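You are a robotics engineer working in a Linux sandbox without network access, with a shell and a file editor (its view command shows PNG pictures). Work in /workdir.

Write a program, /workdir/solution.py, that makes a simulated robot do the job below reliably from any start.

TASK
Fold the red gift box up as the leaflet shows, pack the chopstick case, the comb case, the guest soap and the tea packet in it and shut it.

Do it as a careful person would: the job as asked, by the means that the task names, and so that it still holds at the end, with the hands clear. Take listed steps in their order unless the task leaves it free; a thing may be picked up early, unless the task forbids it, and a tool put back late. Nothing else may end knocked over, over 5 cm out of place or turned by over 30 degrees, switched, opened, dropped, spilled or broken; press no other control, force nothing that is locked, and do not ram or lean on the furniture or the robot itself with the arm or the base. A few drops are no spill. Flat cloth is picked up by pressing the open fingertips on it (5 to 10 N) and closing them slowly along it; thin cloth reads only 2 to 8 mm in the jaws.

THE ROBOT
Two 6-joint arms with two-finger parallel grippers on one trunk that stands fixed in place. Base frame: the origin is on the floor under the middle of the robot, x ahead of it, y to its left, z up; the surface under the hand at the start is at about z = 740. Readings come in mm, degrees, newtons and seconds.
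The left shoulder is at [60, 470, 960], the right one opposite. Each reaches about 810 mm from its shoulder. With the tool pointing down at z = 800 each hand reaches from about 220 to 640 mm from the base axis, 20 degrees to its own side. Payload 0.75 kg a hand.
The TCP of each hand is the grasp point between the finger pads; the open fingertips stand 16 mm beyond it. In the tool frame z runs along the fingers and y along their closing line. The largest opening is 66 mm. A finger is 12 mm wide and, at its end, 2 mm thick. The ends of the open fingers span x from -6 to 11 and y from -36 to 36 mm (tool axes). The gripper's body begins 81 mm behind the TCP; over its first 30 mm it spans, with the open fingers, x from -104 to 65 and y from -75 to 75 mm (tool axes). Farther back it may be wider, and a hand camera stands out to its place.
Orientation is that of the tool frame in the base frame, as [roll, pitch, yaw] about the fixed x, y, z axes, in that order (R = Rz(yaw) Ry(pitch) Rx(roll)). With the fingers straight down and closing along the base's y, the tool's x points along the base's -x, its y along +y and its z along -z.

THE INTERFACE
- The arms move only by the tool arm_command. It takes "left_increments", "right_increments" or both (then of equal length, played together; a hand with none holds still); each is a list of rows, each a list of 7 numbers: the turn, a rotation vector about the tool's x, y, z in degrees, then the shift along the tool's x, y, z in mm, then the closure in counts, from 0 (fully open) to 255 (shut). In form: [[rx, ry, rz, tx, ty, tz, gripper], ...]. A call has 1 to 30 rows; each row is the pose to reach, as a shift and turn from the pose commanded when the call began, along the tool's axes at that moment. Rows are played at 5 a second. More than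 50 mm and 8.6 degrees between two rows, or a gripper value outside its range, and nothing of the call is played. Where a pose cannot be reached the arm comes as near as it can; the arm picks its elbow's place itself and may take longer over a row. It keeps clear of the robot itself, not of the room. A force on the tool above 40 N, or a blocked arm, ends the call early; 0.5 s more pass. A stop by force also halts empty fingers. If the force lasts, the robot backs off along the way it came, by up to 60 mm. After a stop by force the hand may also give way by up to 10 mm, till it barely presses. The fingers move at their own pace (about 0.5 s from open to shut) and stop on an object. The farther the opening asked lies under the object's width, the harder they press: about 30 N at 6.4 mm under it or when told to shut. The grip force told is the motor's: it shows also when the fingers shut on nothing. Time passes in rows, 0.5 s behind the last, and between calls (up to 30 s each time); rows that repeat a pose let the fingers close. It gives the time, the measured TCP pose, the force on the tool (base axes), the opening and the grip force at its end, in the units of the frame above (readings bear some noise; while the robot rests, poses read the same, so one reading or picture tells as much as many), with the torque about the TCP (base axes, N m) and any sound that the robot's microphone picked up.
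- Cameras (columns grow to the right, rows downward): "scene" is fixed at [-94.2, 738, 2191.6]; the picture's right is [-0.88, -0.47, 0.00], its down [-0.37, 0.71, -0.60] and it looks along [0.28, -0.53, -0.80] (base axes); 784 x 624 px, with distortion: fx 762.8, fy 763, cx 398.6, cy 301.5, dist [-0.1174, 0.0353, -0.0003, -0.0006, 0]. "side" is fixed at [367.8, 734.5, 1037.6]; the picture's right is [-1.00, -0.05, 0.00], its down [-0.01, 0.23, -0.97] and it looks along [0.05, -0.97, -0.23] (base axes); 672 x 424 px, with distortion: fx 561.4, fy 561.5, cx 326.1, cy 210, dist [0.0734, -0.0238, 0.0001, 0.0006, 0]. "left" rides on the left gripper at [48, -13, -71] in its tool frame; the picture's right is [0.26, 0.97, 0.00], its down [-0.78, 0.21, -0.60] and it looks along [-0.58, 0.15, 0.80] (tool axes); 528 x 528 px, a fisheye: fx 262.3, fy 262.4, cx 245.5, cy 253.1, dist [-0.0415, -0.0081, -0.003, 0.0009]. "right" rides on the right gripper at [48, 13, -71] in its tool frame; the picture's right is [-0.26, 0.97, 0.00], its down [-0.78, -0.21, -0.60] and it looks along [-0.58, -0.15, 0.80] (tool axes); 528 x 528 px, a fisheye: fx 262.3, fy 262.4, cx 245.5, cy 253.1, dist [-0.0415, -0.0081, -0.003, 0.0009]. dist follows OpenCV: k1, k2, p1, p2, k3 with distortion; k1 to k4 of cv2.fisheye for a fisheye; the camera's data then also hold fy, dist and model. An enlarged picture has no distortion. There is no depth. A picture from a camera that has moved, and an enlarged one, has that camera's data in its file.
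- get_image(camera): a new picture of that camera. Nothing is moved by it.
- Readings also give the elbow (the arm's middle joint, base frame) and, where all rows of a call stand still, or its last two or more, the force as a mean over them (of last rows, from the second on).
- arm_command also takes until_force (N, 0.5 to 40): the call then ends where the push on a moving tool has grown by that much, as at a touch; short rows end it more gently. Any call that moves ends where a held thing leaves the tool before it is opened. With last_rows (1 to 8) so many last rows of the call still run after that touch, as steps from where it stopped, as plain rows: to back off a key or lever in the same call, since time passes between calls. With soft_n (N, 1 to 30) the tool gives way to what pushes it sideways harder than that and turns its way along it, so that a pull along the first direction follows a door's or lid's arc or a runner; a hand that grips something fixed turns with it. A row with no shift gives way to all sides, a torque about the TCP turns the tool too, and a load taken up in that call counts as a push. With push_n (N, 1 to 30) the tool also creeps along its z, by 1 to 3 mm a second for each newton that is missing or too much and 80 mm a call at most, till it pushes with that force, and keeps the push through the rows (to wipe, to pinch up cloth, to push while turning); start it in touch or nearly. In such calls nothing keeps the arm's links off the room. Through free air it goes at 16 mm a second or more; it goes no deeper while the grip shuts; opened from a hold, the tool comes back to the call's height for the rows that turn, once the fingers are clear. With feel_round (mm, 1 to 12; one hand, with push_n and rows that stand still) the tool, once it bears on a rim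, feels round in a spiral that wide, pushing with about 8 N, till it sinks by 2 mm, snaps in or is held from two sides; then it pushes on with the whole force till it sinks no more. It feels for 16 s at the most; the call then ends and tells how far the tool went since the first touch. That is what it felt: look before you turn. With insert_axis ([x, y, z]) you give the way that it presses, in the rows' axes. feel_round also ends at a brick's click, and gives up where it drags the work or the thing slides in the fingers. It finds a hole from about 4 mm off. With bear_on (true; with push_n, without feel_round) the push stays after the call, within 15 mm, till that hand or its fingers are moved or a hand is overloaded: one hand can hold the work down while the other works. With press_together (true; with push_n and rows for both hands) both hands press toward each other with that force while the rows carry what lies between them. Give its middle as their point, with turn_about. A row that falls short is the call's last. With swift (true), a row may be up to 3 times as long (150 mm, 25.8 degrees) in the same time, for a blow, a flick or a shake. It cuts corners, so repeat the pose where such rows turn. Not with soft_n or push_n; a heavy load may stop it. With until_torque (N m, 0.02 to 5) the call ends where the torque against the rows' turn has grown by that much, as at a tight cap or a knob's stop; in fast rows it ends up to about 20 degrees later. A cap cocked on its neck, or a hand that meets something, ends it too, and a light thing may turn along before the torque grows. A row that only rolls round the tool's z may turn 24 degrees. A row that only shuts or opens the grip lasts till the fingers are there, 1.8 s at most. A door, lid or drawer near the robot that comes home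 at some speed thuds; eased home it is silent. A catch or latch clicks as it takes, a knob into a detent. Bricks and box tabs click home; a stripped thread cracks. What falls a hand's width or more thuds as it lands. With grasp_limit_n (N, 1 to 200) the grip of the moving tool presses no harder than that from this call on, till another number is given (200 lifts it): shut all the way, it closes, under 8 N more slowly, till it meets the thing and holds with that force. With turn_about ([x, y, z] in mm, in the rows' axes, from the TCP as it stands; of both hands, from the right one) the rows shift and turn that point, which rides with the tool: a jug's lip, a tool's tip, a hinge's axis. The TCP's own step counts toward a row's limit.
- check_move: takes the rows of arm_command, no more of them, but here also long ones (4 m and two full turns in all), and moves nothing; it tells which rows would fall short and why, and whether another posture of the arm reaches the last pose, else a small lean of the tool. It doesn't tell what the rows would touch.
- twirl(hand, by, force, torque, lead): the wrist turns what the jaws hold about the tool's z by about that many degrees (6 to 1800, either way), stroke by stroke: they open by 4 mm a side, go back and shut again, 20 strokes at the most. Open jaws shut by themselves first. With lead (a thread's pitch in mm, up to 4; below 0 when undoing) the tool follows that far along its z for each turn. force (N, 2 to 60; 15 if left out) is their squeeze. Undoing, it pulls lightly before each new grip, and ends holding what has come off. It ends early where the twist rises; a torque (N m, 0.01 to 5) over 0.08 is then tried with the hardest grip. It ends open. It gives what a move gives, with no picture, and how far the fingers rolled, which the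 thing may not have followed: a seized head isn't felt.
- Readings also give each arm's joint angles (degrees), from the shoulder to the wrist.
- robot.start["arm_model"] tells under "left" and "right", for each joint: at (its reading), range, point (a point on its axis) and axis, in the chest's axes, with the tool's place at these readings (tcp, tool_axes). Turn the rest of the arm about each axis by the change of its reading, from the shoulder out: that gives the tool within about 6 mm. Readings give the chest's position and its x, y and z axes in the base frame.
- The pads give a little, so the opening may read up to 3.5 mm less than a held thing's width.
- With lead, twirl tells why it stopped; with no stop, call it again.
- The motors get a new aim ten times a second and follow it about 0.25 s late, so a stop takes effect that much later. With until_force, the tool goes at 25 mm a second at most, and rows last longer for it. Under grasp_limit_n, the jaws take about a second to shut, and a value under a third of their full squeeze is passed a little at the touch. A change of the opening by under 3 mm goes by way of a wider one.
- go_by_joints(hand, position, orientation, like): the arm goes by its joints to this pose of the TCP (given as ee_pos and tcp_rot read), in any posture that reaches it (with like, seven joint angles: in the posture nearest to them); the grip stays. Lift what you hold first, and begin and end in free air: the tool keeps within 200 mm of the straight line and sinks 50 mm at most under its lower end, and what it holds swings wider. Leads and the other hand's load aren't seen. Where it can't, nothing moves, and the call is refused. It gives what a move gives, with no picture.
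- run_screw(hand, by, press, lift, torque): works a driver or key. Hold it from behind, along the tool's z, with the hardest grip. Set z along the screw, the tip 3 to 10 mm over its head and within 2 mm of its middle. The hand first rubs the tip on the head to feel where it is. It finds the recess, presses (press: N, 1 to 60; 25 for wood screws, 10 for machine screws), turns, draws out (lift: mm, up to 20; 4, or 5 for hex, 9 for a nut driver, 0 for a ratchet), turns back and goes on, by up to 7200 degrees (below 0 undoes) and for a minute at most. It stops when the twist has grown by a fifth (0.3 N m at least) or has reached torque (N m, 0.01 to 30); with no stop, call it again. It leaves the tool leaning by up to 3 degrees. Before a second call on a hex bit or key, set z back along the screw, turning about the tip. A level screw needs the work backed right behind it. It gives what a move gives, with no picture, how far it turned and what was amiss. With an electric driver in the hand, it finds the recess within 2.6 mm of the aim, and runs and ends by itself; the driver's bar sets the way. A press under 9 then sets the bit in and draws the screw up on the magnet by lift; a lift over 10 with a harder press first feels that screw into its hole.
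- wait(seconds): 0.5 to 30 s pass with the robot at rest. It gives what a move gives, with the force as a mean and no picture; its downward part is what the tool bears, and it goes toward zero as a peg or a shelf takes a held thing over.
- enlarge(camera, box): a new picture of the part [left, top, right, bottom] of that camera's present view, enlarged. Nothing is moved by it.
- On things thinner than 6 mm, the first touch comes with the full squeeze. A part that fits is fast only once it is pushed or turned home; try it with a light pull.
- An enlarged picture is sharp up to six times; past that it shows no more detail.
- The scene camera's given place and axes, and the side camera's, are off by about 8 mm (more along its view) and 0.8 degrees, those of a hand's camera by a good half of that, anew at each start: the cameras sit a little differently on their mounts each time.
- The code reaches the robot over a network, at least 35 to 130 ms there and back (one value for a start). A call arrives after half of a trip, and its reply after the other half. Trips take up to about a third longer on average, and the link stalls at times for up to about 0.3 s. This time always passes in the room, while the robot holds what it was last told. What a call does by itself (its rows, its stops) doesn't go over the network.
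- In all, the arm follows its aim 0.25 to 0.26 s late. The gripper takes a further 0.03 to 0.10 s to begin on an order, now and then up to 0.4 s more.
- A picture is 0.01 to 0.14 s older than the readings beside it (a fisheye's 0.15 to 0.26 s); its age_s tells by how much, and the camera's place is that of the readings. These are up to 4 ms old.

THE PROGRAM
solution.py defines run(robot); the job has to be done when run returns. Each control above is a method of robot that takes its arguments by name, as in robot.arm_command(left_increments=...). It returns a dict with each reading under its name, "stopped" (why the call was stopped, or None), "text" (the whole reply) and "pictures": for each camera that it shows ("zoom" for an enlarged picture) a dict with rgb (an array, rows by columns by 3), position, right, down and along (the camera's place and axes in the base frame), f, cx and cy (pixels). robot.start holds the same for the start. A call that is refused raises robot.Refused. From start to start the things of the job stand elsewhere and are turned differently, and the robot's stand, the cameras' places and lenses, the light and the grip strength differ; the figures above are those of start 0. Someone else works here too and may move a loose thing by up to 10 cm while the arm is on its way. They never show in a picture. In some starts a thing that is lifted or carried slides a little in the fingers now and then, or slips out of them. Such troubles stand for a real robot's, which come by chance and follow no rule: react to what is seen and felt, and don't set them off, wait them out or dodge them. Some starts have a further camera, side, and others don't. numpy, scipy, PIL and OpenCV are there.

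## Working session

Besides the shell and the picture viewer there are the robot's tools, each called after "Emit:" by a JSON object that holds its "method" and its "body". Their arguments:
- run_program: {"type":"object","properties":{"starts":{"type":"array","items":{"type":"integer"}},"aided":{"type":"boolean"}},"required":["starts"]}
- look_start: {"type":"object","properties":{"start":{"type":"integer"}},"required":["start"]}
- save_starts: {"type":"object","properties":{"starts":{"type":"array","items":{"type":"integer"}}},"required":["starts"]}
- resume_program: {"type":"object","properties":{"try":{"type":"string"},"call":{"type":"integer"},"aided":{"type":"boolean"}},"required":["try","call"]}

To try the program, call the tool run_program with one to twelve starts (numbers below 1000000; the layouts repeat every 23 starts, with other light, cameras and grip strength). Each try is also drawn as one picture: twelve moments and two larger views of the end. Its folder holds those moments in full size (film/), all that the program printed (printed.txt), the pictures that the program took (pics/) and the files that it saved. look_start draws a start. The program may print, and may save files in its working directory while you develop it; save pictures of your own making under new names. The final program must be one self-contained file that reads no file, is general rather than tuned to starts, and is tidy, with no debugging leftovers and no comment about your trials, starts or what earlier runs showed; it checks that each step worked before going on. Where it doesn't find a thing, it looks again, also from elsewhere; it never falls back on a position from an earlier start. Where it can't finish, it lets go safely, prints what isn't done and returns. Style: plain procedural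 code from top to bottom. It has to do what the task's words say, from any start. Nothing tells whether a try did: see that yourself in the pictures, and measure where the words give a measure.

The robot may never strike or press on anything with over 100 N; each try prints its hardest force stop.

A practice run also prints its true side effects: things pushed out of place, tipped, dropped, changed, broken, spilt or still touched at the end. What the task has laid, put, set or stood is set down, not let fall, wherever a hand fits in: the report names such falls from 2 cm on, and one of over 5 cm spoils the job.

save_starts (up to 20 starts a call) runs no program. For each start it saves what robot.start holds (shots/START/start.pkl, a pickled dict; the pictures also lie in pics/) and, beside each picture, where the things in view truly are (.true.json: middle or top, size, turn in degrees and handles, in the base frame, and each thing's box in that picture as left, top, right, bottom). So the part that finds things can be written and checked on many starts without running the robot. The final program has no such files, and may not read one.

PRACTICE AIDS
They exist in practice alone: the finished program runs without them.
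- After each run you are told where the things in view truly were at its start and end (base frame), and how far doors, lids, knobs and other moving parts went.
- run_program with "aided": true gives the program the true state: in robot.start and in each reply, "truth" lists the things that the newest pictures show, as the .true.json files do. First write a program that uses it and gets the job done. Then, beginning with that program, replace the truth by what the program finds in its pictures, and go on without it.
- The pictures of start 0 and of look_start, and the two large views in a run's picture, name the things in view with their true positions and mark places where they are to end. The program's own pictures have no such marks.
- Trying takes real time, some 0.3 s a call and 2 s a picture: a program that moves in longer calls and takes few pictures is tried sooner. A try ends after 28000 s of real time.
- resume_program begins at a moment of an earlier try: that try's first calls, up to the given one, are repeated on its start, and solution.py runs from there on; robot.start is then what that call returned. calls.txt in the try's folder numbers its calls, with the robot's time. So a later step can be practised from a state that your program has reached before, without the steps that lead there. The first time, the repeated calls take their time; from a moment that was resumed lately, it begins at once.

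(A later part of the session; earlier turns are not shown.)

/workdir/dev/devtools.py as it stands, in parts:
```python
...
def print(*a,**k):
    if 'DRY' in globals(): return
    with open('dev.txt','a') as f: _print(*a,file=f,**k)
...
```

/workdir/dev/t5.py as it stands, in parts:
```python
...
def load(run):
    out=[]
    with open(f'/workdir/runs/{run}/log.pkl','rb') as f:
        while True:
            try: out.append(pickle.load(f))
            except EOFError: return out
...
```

```bash
cd /workdir; cat dev/devtools.py dev/y2.py build.py dry.py; cat lg.sh dev/vd.py dev/items.py
```

```text
# ---- dev only
import pickle, json, os
np.set_printoptions(precision=1, suppress=True, linewidth=200)
class Counting:
    def __init__(s, robot): s.r=robot; s.n=0; s.start=robot.start; s.Refused=robot.Refused; s.truth={}; s.log=[]; s.eat(robot.start)
    def eat(s, r):
        for t in r.get('truth') or []:
            o=s.truth.get(t['name'])
            if o and 'centre' in t and t['name']!='red gift box' and 'now' not in t and np.linalg.norm(np.subtract(o['centre'],t['centre']))>4 and not STATE.get('carrying'): print('  MOVED',s.n,t['name'],o['centre'],o.get('yaw'),'->',t['centre'],t.get('yaw'))
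            s.truth[t['name'].replace('red gift box ','').replace(' wall','').replace('lid wing','wing').replace(' flap','')]=dict(t,n=s.n)
    def __getattr__(s, k):
        f=getattr(s.r,k)
        def g(**kw):
            s.n+=1; r=f(**kw); s.eat(r)
            if 'left_force' in r:
                old=STATE['reply']; STATE['reply']=r
                with open('log.pkl','ab') as fh: pickle.dump((s.n,k,{h:dict(sent=ARM[h]['sent'],aim=ARM[h]['aim'],heading=ARM[h]['heading'],q=read_joints(h),F=r[h+'_force'],T=r[h+'_ft_torque'],gap=r[h+'_finger_gap']) for h in SIDE}),fh)
                STATE['reply']=old
            if r.get('stopped'): print('STOPPED', s.n, r['stopped'])
            for l in r['text'].split('\n'):
                if 'sound' in l or 'heard' in l or 'click' in l or 'short' in l: print('  TEXT', s.n, l)
            return r
        return g
def truth(label='', names=None):
    R=STATE['robot']; T=R.truth; b=T.get('red gift box')
    s=' '.join('%s=%.0f%s'%(n.replace('left ','L').replace('right ','R').replace(' ',''),t['now'],'' if t['n']>=R.n-1 else '?') for n,t in sorted(T.items()) if 'now' in t and (abs(t['now'])>1.5))
    print('[%d %.0fs] %s |'%(R.n,STATE['reply']['clock'],label), b and (b['centre'],b['yaw']+90,b['tilt']), s)
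def where(h):
    r=STATE['reply']; print('     ',h,'tip',in_box(tip(h)[0]),'aim',in_box(aim(h)[0]),'F',rot(Z,-BOX['yaw'])@r[h+'_force'],'gap',r[h+'_finger_gap'])
def checkpoint(name):
    R=STATE['robot']
    pickle.dump(dict(ARM=ARM,BOX=BOX,STATE={k:v for k,v in STATE.items() if k!='robot'},n=R.n,truth=R.truth),open('cp_%s.pkl'%name,'wb')); print('CHECKPOINT',name,R.n)
def restore(robot,path):
    d=pickle.load(open(path,'rb')); R=Counting(robot); begin(R); R.n=d['n']; R.truth=d['truth']
    [ARM[h].update(d['ARM'][h]) for h in SIDE]; BOX.update(d['BOX']); STATE.update(d['STATE']); STATE['robot']=R; STATE.setdefault('clicks',0); STATE.setdefault('carrying',False)
    STATE['fish']=dict(model='fisheye',f=262.3,fy=262.4,cx=255,cy=258,dist=[-0.0415,-0.0081,-0.003,0.0009])
def snap(label,cam='scene',half=260,centre=None):
    R=STATE['robot']; p=STATE['fixed'][cam]; c=at(30,0,40) if centre is None else centre
    q=project(p,c); w=half*p['f']/np.linalg.norm(c-p['pose'][1]); H,W=p['shape']; hh=w*H/W
    im=R.enlarge(camera=cam,box=[int(max(0,q[0]-w)),int(max(0,q[1]-hh)),int(min(W,q[0]+w)),int(min(H,q[1]+hh))])['pictures']['zoom']['rgb']
    im=np.ascontiguousarray((255*(im/255.)**0.7).astype(np.uint8)[:,:,::-1]); cv2.putText(im,'%d %s'%(R.n,label),(8,30),0,1.0,(0,255,255),2)
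    cv2.imwrite('snap_%04d.jpg'%R.n,im); truth(label)
def dev_begin(robot):
    begin(Counting(robot)); STATE['fish']={k:v for k,v in robot.start['pictures']['right'].items() if k!='rgb'}
    STATE['fixed']={c:dict({k:v for k,v in p.items() if k!='rgb'},pose=camera_pose(p),shape=p['rgb'].shape[:2]) for c,p in robot.start['pictures'].items() if c not in SIDE}
def snaph(label,hand,point,half=44):
    R=STATE['robot']; p=dict(STATE['fish']); q=project(p,point,hand_camera(hand,read_joints(hand))); q=np.clip(q,half,527-half)
    im=R.enlarge(camera=hand,box=[int(q[0]-half),int(q[1]-half),int(q[0]+half),int(q[1]+half)])['pictures']['zoom']['rgb']
    im=np.ascontiguousarray((255*(im/255.)**0.6).astype(np.uint8)[:,:,::-1]); cv2.putText(im,'%d %s'%(R.n,label),(8,30),0,1.0,(0,255,255),2)
    cv2.imwrite('snap_%04d.jpg'%R.n,im)
def ang(name): return STATE['robot'].truth.get(name,{}).get('now')
def look(hand,*names):
    dump('look',hand); sync_box()
    if 'DRY' in globals(): return
    T=STATE['robot'].truth
    for n in names:
        if n in T and T[n]['n']>=STATE['robot'].n-4: BOX[n]=T[n]['now']
def blend(name=None,to=None):
    STATE['blend']=name and (name,BOX.get(name,0),to)
def dry_clicks():
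    if 'DRY' in globals(): STATE['clicks']=2
def zoom_at(c,half=260):
    R=STATE['robot']; p=STATE['fixed']['scene']
    q=project(p,c); w=half*p['f']/np.linalg.norm(c-p['pose'][1]); H,W=p['shape']; hh=w*H/W
    z=R.enlarge(camera='scene',box=[int(max(0,q[0]-w)),int(max(0,q[1]-hh)),int(min(W,q[0]+w)),int(min(H,q[1]+hh))])['pictures']['zoom']
    z['camera']='zoom'; z['pose']=camera_pose(z); return z
def dump(label,hand=None):
    if 'DRY' in globals(): return
    R=STATE['robot']; pics=[zoom_at(at(30,0,50),300)]
    if hand: pics.append(take(hand))
    else: pics+=[take('scene'),take('left'),take('right')]
    for p in pics: p['rgb']=cv2.imencode('.png',p['rgb'],[cv2.IMWRITE_PNG_COMPRESSION,1])[1]
    pickle.dump(dict(label=label,mark=STATE.get('phase'),pics=pics,BOX=dict(BOX),truth=R.truth,n=R.n,q={h:read_joints(h) for h in SIDE},ARM={h:{k:ARM[h][k] for k in ('offset','shift','mount','grip')} for h in SIDE}),open('dump_%04d.pkl'%R.n,'wb'))
    truth(label)
_print=print
def print(*a,**k):
    if 'DRY' in globals(): return
    with open('dev.txt','a') as f: _print(*a,file=f,**k)
def sync_box():
    T=STATE['robot'].truth; b=T['red gift box']; BOX.update(x=b['centre'][0],y=b['centre'][1],yaw=b['yaw']+90)
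def mark(name): STATE['mark']=name
def bring(x,y,yaw):
    if "DRY" in globals(): slide_box(x,y,yaw); return
    for k in range(3):
        sync_box()
        if np.hypot(BOX['x']-x,BOX['y']-y)<8 and abs(BOX['yaw']-yaw)<3.5: break
        slide_box(x,y,yaw); print('   hands say %.0f %.0f %.1f'%(BOX['x'],BOX['y'],BOX['yaw']),end=' '); truth('slid')
    sync_box()
def boot(robot):
    if RESUME: restore(robot,RESUME)
    else:
        dev_begin(robot); sync_box()
        for h in SIDE: jump(h,*park_pose(h))
def rep(l,hand,*names):
    b=STATE['robot'].truth['red gift box']; r=STATE['reply']
    print('  [%d] %s'%(STATE['robot'].n,l),in_box(tip(hand)[0]),'F',rot(Z,-BOX['yaw'])@r[hand+'_force'],' '.join('%s=%s%s'%(n.replace('left ','L').replace('right ','R'),ang(n),'' if STATE['robot'].truth.get(n,{}).get('n',0)>=STATE['robot'].n else '?') for n in names),b['centre'],b['yaw']+90,b['tilt'],'gap',r[hand+'_finger_gap'])
def steps(hand,name,items,speed=60,names=(),**k):
    for a,pose in items:
        old=BOX.get(name,0); BOX[name]=a
        STATE['blend']=(name,old,a); mark('%s %s'%(name,a) if a>=old else '%s back %s'%(name,a))
        move(hand,[pose],speed,**k); STATE['blend']=None; rep('%s %s'%(name,a),hand,name,*names)
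def state(**k): BOX.update({n.replace('_',' '):v for n,v in k.items()})
def flap(hand,a,b,c=0): BOX.update({hand+' outer':a,hand+' top':b,hand+' inner':c})
def repf(l,hand): rep(l,hand,*[hand+' '+n for n in ('outer','top','inner')])
def phase(name):
    """checkpoint; True if the phase is to be run"""
    global SKIP
    if SKIP and name!=SKIP: return False
    if not SKIP and 'DRY' not in globals(): checkpoint(name)
    SKIP=None; mark(name); STATE['phase']=name; return True
def item_truth(n):
    t=STATE['robot'].truth[n]; return dict(x=t['centre'][0],y=t['centre'][1],yaw=t['yaw'])
def run(robot):
    import traceback
    boot(robot)
    try:
        for step in JOB:
            if phase(step.__name__): step()
        _print('DONE', round(STATE['reply']['clock']))
    except Exception as e:
        if 'DRY' in globals(): raise
        print(traceback.format_exc()); _print('FAILED in', STATE['phase'], STATE['robot'].n, repr(e)[:200])
        dump('failed')

_pack=pack
def pack(n,i):
    try: _pack(n,i)
    except Stopped: raise
    except Failed as e: _print('SKIPPED',e); STATE['carrying']=False
import sys,glob
parts=[open(f).read() for f in sorted(glob.glob('/workdir/src/*.py'))]
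if len(sys.argv)>1:
    parts.append(open('/workdir/dev/devtools.py').read())
    parts.append('RESUME=%r\n'%(sys.argv[2] if len(sys.argv)>2 else None))
    parts.append('SKIP=%r\n'%(sys.argv[2].split('cp_')[1][:-4] if len(sys.argv)>2 else None))
    parts.append(open(sys.argv[1]).read())
open('/workdir/solution.py','w').write(''.join(parts))
open('/workdir/dev/lib.py','w').write(''.join(l for f in sorted(glob.glob('/workdir/src/*.py')) for l in open(f) if not l.rstrip().endswith('#dev')))
compile(''.join(parts),'solution.py','exec')
"""Dry run of solution.py against a kinematics-only stand-in: crashes, reach, clearances. usage: dry.py start [panels]"""
import sys,os,pickle,runpy,json,glob,numpy as np
from scipy.spatial.transform import Rotation as Rot
sys.path.insert(0,'/workdir/dev'); import geo,cv2
os.makedirs('/tmp/dry',exist_ok=True); os.chdir('/tmp/dry')
G=runpy.run_path('/workdir/solution.py'); G=G['run'].__globals__
start=int(sys.argv[1]) if len(sys.argv)>1 else 11
class Fake:
    class Refused(Exception): pass
    def __init__(s):
        s.start=pickle.load(open(f'/workdir/shots/{start}/start.pkl','rb')); s.t=0; s.last=dict(s.start)
        s.start['truth']=json.load(open(f'/workdir/shots/{start}/pics/000_scene.true.json'))['things']
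    def reply(s,dt):
        s.t+=dt; r=dict(s.last,clock=s.t,text='',stopped=None,truth=[])
        for h,a in G['ARM'].items():
            q=a['aim']; p,R=G['chain'](h,q)[:2]; k=-G['SIDE'][h]
            r[h+'_ee_pos']=p.tolist(); r[h+'_tcp_rot']=Rot.from_matrix(R).as_euler('xyz',degrees=True).tolist()
            j=q*[k,1,1,k,1,k]; r[h+'_joint angles']=[j[0],j[1],0,*j[2:]]; r[h+'_finger_gap']=66*(1-a['grip']/255)
        return r
    def arm_command(s,**k):
        for h in ('left','right'):
            rows=k.get(h+'_increments')
            if rows:
                n=len(rows); assert n<=30; a=np.vstack([np.zeros(7),rows])
                assert np.linalg.norm(np.diff(a[:,3:6],axis=0),axis=1).max()<50
        return s.reply(n*0.2+0.6)
    def wait(s,seconds): return s.reply(seconds)
    def go_by_joints(s,hand,position,orientation,like=None):
        G['ARM'][hand]['aim']=G['solve_joints'](hand,np.array(position),Rot.from_euler('xyz',orientation,degrees=True).as_matrix(),np.array([0,0,90,0,60,0]))
        return s.reply(2.4)
    def get_image(s,camera): s.t+=2; return dict(text='',pictures={camera:dict(s.start['pictures'][camera])})
    def enlarge(s,camera,box): s.t+=2; return dict(text='',pictures={'zoom':dict(s.start['pictures'][camera])})
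f=Fake(); WORST={}; JR={}; SH=[]
play=G['play']
def hands_now(qs): return {h:(*G['tip_at'](h,qs[h]),66*(1-G['ARM'][h]['grip']/255)) for h in qs}
KEEP=np.zeros((640,1280),np.uint8)
def sweep(m):
    if 'k' not in sys.argv[2:] or m in ('','cal','slide') or m in G['ITEMS'] or m=='pack': return
    for n in geo.names:
        if n in geo.FIX or n=='leaflet': continue
        R,t=geo.POSE[n]; P=geo.G[n]@R.T+t; lim=740+32
        lo,hi=P[P[:,2]<lim],P[P[:,2]>=lim]
        if not len(lo): continue
        pts=[*lo]+[a+(b-a)*(lim-a[2])/(b[2]-a[2]) for a in lo for b in hi]
        px=np.int32([[640-p[1],800-p[0]] for p in pts]); cv2.fillConvexPoly(KEEP,cv2.convexHull(px),255)
def checked(rows,grips=None,*a,**k):
    ARM=G['ARM']; m=G['STATE'].get('mark','')
    for h,g in (grips or {}).items(): ARM[h]['grip']=g
    last={h:ARM[h]['aim'] for h in ARM}
    N=max(len(r) for r in rows.values())
    for i in range(N):
        if G['STATE'].get('blend'): n,a0,a1=G['STATE']['blend']; G['BOX'][n]=a0+(a1-a0)*(i+1)/N
        qs={h:(rows[h][min(i,len(rows[h])-1)] if h in rows else ARM[h]['aim']) for h in ARM}
        for key,d in geo.clear(G['BOX'],hands_now(qs),20).items():
            if key[0][1:] in ('fp','fm') and (key[1]=='table' or key[1] in G['PANELS']) and ('f' not in sys.argv[2:] or {'L':'left','R':'right'}[key[0][0]] not in rows): continue
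            if key[1] in G['PANELS'] and d>5: continue
            w=WORST.setdefault(m,{}); w[key]=min(w.get(key,99),d)
        sweep(m)
        for h in rows:
            JR.setdefault(m,{}).setdefault(h,[]).append(np.r_[qs[h],np.abs(qs[h]-last[h]).max()])
        last=qs
    return play(rows,grips,*a,**k)
G['play']=checked
def snap(label,*a,**k):
    im=geo.draw(G['BOX'],hands_now({h:G['ARM'][h]['aim'] for h in G['ARM']}),views=((180,90),(-90,0),(180,0)),scale=0.7,size=(270,260)); cv2.putText(im,str(label),(5,18),0,.6,(0,0,0),1); SH.append(im)
for n in ('where','truth','snaph','checkpoint','print','rep','repf'): G[n]=lambda *a,**k:None
G['snap']=snap
G['take']=lambda c:None
sb=G['sync_box']; G['sync_box']=lambda *a: sb() if G['BOX']['x']==0 else None
G['calibrate']=G['touch_blank']=lambda h:(8,0)
G['DRY']=True
try: G['run'](f); print('dry ok, time',round(f.t))
finally:
    for m in JR:
        print(m,' '.join('%s/%s:%.0f'%(a,b.replace(' ',''),d) for (a,b),d in WORST.get(m,{}).items()),end='')
        for h,q in JR[m].items():
            q=np.array(q); w=[t for t,c in (('SH %d'%q[:,1].max(),q[:,1].max()>60),('ELBOW %d'%q[:,2].min(),q[:,2].min()<40),('PITCH %d'%q[:,4].min(),q[:,4].min()<27),('PITCH %d'%q[:,4].max(),q[:,4].max()>118),('SPIN %d'%np.abs(q[:,5]).max(),np.abs(q[:,5]).max()>160),('ROLL %d'%np.abs(q[:,3]).max(),np.abs(q[:,3]).max()>150),('STEP %d'%q[:,6].max(),q[:,6].max()>13)) if c]
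            if w: print('  !!',h,*w,end='')
        print()
    if 'k' in sys.argv[2:]: cv2.imwrite('/workdir/pics/keep.png',KEEP)
    if SH:
        if len(SH)%2: SH.append(SH[0]*0)
        cv2.imwrite('/workdir/pics/g.png',np.vstack([np.hstack(SH[i:i+2]) for i in range(0,len(SH),2)]))
#!/bin/bash
# lg.sh run from to [pattern]
grep -v -E "MOVED|^ *File|^ *[~^]" runs/$1/dev.txt | awk -v a=$2 -v b=$3 '{ if (match($0,/\[[0-9]+/)) { n=substr($0,RSTART+1,RLENGTH-1)+0; if ($0 ~ /^ *(hands.*)?\[[0-9]+/) cur=n } if (cur>=a && cur<=b) print }' | sed -E 's/\.0,/,/g; s/, 74[01]\.0\]/]/; s/ +/ /g; s/\[ /[/g; s/ [A-Za-z]+=[-0-9.]+\?//g' | grep -E "${4:-.}" | cut -c1-170
"""vd.py run:call:index ... -> pics/v.png"""
import cv2,numpy as np,pickle,glob,sys
ims=[]; H=int(sys.argv[1])
for a in sys.argv[2:]:
    r,n,i=a.split(':'); fs=sorted(glob.glob('/workdir/runs/*%s/dump_*.pkl'%r)); fs=[f for f in fs if f.split('/')[3]==fs[-1].split('/')[3]]
    f=min(fs,key=lambda f:abs(int(f[-8:-4])-int(n))); d=pickle.load(open(f,'rb'))
    im=cv2.imdecode(d['pics'][int(i)]['rgb'],1)[:,:,::-1]; im=cv2.resize((255*(im/255.)**0.7).astype(np.uint8),(int(H*im.shape[1]/im.shape[0]),H),interpolation=cv2.INTER_AREA)
    cv2.putText(im,'%s %s'%(r,f[-8:-4]),(5,20),0,.6,(0,255,255),2); ims.append(im)
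rows=[[]]
for im in ims:
    if sum(i.shape[1] for i in rows[-1])+im.shape[1]>1700: rows.append([])
    rows[-1].append(im)
rows=[np.hstack(r) for r in rows]; W=max(r.shape[1] for r in rows)
cv2.imwrite('/workdir/pics/v.png',np.vstack([np.pad(r,((0,0),(0,W-r.shape[1]),(0,0))) for r in rows]))
import json,glob,numpy as np
L={}
for s in range(23):
    T={}
    for f in glob.glob('/workdir/shots/%d/pics/*.true.json'%s):
        d=json.load(open(f)); d=d if isinstance(d,list) else d.get('things',d)
        for t in d: T[t['name']]=t
    L[s]=T
if __name__=='__main__':
  for s,T in L.items():
    b=T['red gift box']; o='%2d box %4d %4d %3d |'%(s,*b['centre'][:2],b['yaw']+90)
    for n,sy in (('chopstick case',470),('guest soap',470),('comb case',-470),('tea packet',-470)):
        t=T.get(n)
        if not t: o+=' ??? |'; continue
        x,y,z=t['centre']; az=np.degrees(np.arctan2(y-sy,x-60))
        o+=' %4d %4d z%d r%3d a%3d t%d|'%(x,y,z-740,np.hypot(x-60,y-sy),(t['yaw']-az+90)%180-90,t.get('tilt',0))
    print(o)
  print(L[9]['chopstick case'],L[9]['guest soap'],L[9]['comb case'],L[9]['tea packet'])
```

```bash
cd /workdir; python3 - <<'E'
import glob,pickle
for r in sorted(glob.glob('runs/059_*')):
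    o=[]
    for f in sorted(glob.glob(r+'/dump_*.pkl')):
        d=pickle.load(open(f,'rb')); o.append('%d:%s/%s'%(d['n'],d['label'][:4],d['mark'][:14]))
    print(r,len(o), ' '.join(o) if r.endswith('35') else o[-1])
d=pickle.load(open(sorted(glob.glob('runs/059_start35/dump_*.pkl'))[3],'rb'))
print({k:v for k,v in d['pics'][0].items() if k!='rgb'}); print(d['truth']['red gift box'], d['truth'].get('back'))
E
cat dev/geo.py
```

```text
runs/059_start24 15 283:fail/roll_left
runs/059_start26 10 196:fail/fold_left_ears
runs/059_start29 15 283:fail/roll_left
runs/059_start33 34 483:fail/close_box
runs/059_start34 10 192:fail/fold_left_ears
runs/059_start35 36 56:flat/take_bearings 87:look/crease 104:lift/crease 117:tipp/crease 137:tipp/crease 153:look/raise_back 165:look/raise_front 178:look/fold_left_ears 189:look/fold_left_ears 203:look/fold_left_ears 218:look/bend_left_flap 235:lift/bend_left_flap 243:look/bend_left_flap 261:knee/roll_left 285:look/fold_right_ear 295:look/fold_right_ear 306:look/bend_right_fla 324:knee/roll_right 346:look/bring_near 355:look/bring_near 359:item/pack_all 376:look/pack_all 380:item/pack_all 397:look/pack_all 401:item/pack_all 418:look/pack_all 422:item/pack_all 440:look/pack_all 449:look/fold_tuck 462:look/fold_wings 472:look/fold_wings 484:look/fold_wings 499:look/close_box 518:ente/close_box 526:pres/close_box 535:look/close_box
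runs/059_start37 2 68:fail/place_blank
runs/059_start39 15 284:fail/roll_left
runs/059_start40 15 281:fail/roll_left
runs/059_start41 15 290:fail/roll_left
runs/059_start44 10 196:fail/fold_left_ears
runs/059_start45 30 459:fail/fold_tuck
{'position': array([-103.6,  468.1, 1945.1]), 'right': array([-0.7777, -0.6286,  0.    ]), 'down': array([-0.5305,  0.6563, -0.5365]), 'along': array([ 0.3373, -0.4173, -0.8439]), 'f': 1789.1, 'cx': 456.6, 'cy': 342.2, 'age_s': 0.105, 'camera': 'zoom', 'pose': (array([[-7.77711606e-01, -5.30484425e-01,  3.37269823e-01],
       [-6.28621236e-01,  6.56296376e-01, -4.17265393e-01],
       [ 3.82976102e-06, -5.36527112e-01, -8.43883083e-01]]), array([-103.6,  468.1, 1945.1]))}
{'name': 'red gift box', 'centre': [362.0, -91.0, 784.0], 'size': [201.0, 112.0, 2.0], 'yaw': -92.0, 'tilt': 50, 'foot_top_z': [741.0, 828.0], 'n': 117} {'name': 'red gift box back wall', 'centre': [417.0, -93.0, 849.0], 'moves': 'turns', 'axis': [-0.03, -1.0, 0.0], 'pivot': [398.0, -92.0, 827.0], 'now': -0.8, 'shut_open': [90.0, 0.0], 'n': 117}
"""Clearances between grippers, panels and fixed things (MuJoCo used only as a distance engine)."""
import sys,numpy as np,mujoco,cv2
sys.path.insert(0,'/workdir/dev')
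import lib
from scipy.spatial.transform import Rotation as Rot
from scipy.spatial import ConvexHull
def boxv(x0,x1,y0,y1,d0,d1): return [(x,y,-d) for x in (x0,x1) for y in (y0,y1) for d in (d0,d1)]
def finger(s):
    sec=[(0,5,1.5),(46,21.5,22),(66,28,27),(88,22,27)]
    return [(a*w,s*y,-d) for d,w,t in sec for a in (-1,1) for y in (0,t)]
def pieces(h):
    s=lib.SIDE[h]
    return {'fp':finger(1),'fm':finger(-1),'rail':boxv(-23,17,-76,76,88,118),'wrist':boxv(-33,27,-36,36,118,235),
      'fish':boxv(15,62,-13*s-13,-13*s+13,85,112),'dummy':boxv(-113,-65,-23,23,115,158),'strut':boxv(-70,-20,-12,12,125,160)}
def hull(pts): return np.array(pts,float)
G={}
for h in lib.SIDE:
    for n,v in pieces(h).items(): G[h[0].upper()+n]=hull(v)
    G[h[0].upper()+'fore']=hull([(x,y,z) for x in (0,300) for y in (-24,24) for z in (-24,24)])
for n,p in lib.PANELS.items(): G[n]=hull([(u,v,w) for u,v in p[3] for w in (-.75,.75)])
FIX={'table':(215,900,-800,800,700,740),'plate':(-200,183,-604,604,790,832),'post1':(314,336,284,306,740,820),'post2':(404,426,284,306,740,820),'board':(525,560,220,400,740,885)}
for n,(a,b,c,d,e,f) in FIX.items(): G[n]=hull([(x,y,z) for x in (a,b) for y in (c,d) for z in (e,f)])
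G['leaflet']=hull([(x,y,z) for y in (-290,200) for x,z in ((655,740),(670,740),(770,1060),(785,1060))])
names=list(G)
xml='<mujoco><asset>'+''.join('<mesh name="m%d" vertex="%s"/>'%(i,' '.join('%g'%x for x in G[n].ravel()/1000)) for i,n in enumerate(names))+'</asset><worldbody>'+''.join('<body mocap="true"><geom type="mesh" mesh="m%d"/></body>'%i for i in range(len(names)))+'</worldbody></mujoco>'
M=mujoco.MjModel.from_xml_string(xml); D=mujoco.MjData(M); POSE={n:(np.eye(3),np.zeros(3)) for n in names}
def put(n,R,t):
    i=names.index(n); POSE[n]=(R,t); D.mocap_pos[i]=t/1000; D.mocap_quat[i]=np.roll(Rot.from_matrix(R).as_quat(),1)
def pose(box,hands):
    Q,c=box.get('tip',(np.eye(3),np.zeros(3)))
    for n,(R,t) in lib.frames(box).items(): put(n,Q@R,c+Q@(t-c))
    for h,(p,R,gap) in hands.items():
        k=h[0].upper()
        for n in pieces(h): put(k+n,R,p+R@np.array([0,{'fp':gap/2,'fm':-gap/2}.get(n,0),0]))
        q=lib.solve_joints(h,p-R@lib.TIP,R,lib.vec(0,0,90,0,60,0))
        if q is None: put(k+'fore',np.eye(3),lib.vec(0,0,3000)); continue
        pts=lib.chain(h,q)[2]; a=lib.unit(pts[4]-pts[2]); b=lib.unit(np.cross(lib.Z,a)); put(k+'fore',np.stack([a,b,np.cross(a,b)],1),pts[2])
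    mujoco.mj_kinematics(M,D)
def clear(box,hands,limit=25,panels=True):
    pose(box,hands); out={}
    own={h:[n for n in names if n[0]==h[0].upper()] for h in hands}
    pairs=[(a,b) for h in hands for a in own[h] for b in list(FIX)+['leaflet']+(list(lib.PANELS) if panels else [])]
    if len(hands)==2: pairs+=[(a,b) for a in own['left'] for b in own['right']]
    for a,b in pairs:
        i,j=names.index(a),names.index(b)
        if np.linalg.norm(D.geom_xpos[i]-D.geom_xpos[j])>M.geom_rbound[i]+M.geom_rbound[j]+limit/1000: continue
        d=mujoco.mj_geomDistance(M,D,i,j,limit/1000,None)*1000
        if d<limit-1e-6 and d!=0: out[a,b]=d
    return out
def draw(box,hands,views=((0,90),(90,0),(180,0)),scale=1.1,size=(500,420),centre=None):
    pose(box,hands); ims=[]; c=np.array([box['x']+20,box['y'],830]) if centre is None else centre
    for az,el in views:
        a,e=np.radians([az,el]); f=-np.array([np.cos(a)*np.cos(e),np.sin(a)*np.cos(e),np.sin(e)]); r=np.array([-np.sin(a),np.cos(a),0]); u=np.cross(r,f)
        im=np.full((size[1],size[0],3),245,np.uint8); items=[]
        for n in names:
            if n[0] in 'LR' and {'L':'left','R':'right'}[n[0]] not in hands: continue
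            R,t=POSE[n]; P=G[n]@R.T+t-c; items.append((-1e9*(n=='table')-(P@f).mean(),n,np.stack([P@r,-P@u],1)*scale+np.array(size)/2))
        for _,n,P in sorted(items,key=lambda x:x[0]):
            H=cv2.convexHull(np.int32(P*8)); col=(60,60,220) if n in lib.PANELS else (200,120,40) if n[0]=='L' else (60,160,60) if n[0]=='R' else (170,170,170)
            o=im.copy(); cv2.fillConvexPoly(o,H,col,cv2.LINE_AA,3); im=cv2.addWeighted(o,.35,im,.65,0); cv2.polylines(im,[H],True,tuple(x//2 for x in col),1,cv2.LINE_AA,3)
        ims.append(im)
    return np.hstack(ims)
```

```bash
cd /workdir; python3 dev/vd.py 315 059_start24:165:0 059_start26:165:0 059_start29:165:0 059_start33:165:0 059_start34:165:0 059_start35:165:0 059_start39:165:0 059_start40:165:0 059_start41:165:0 059_start44:165:0 059_start45:165:0 059_start35:499:0
```

```text
(no output)
```

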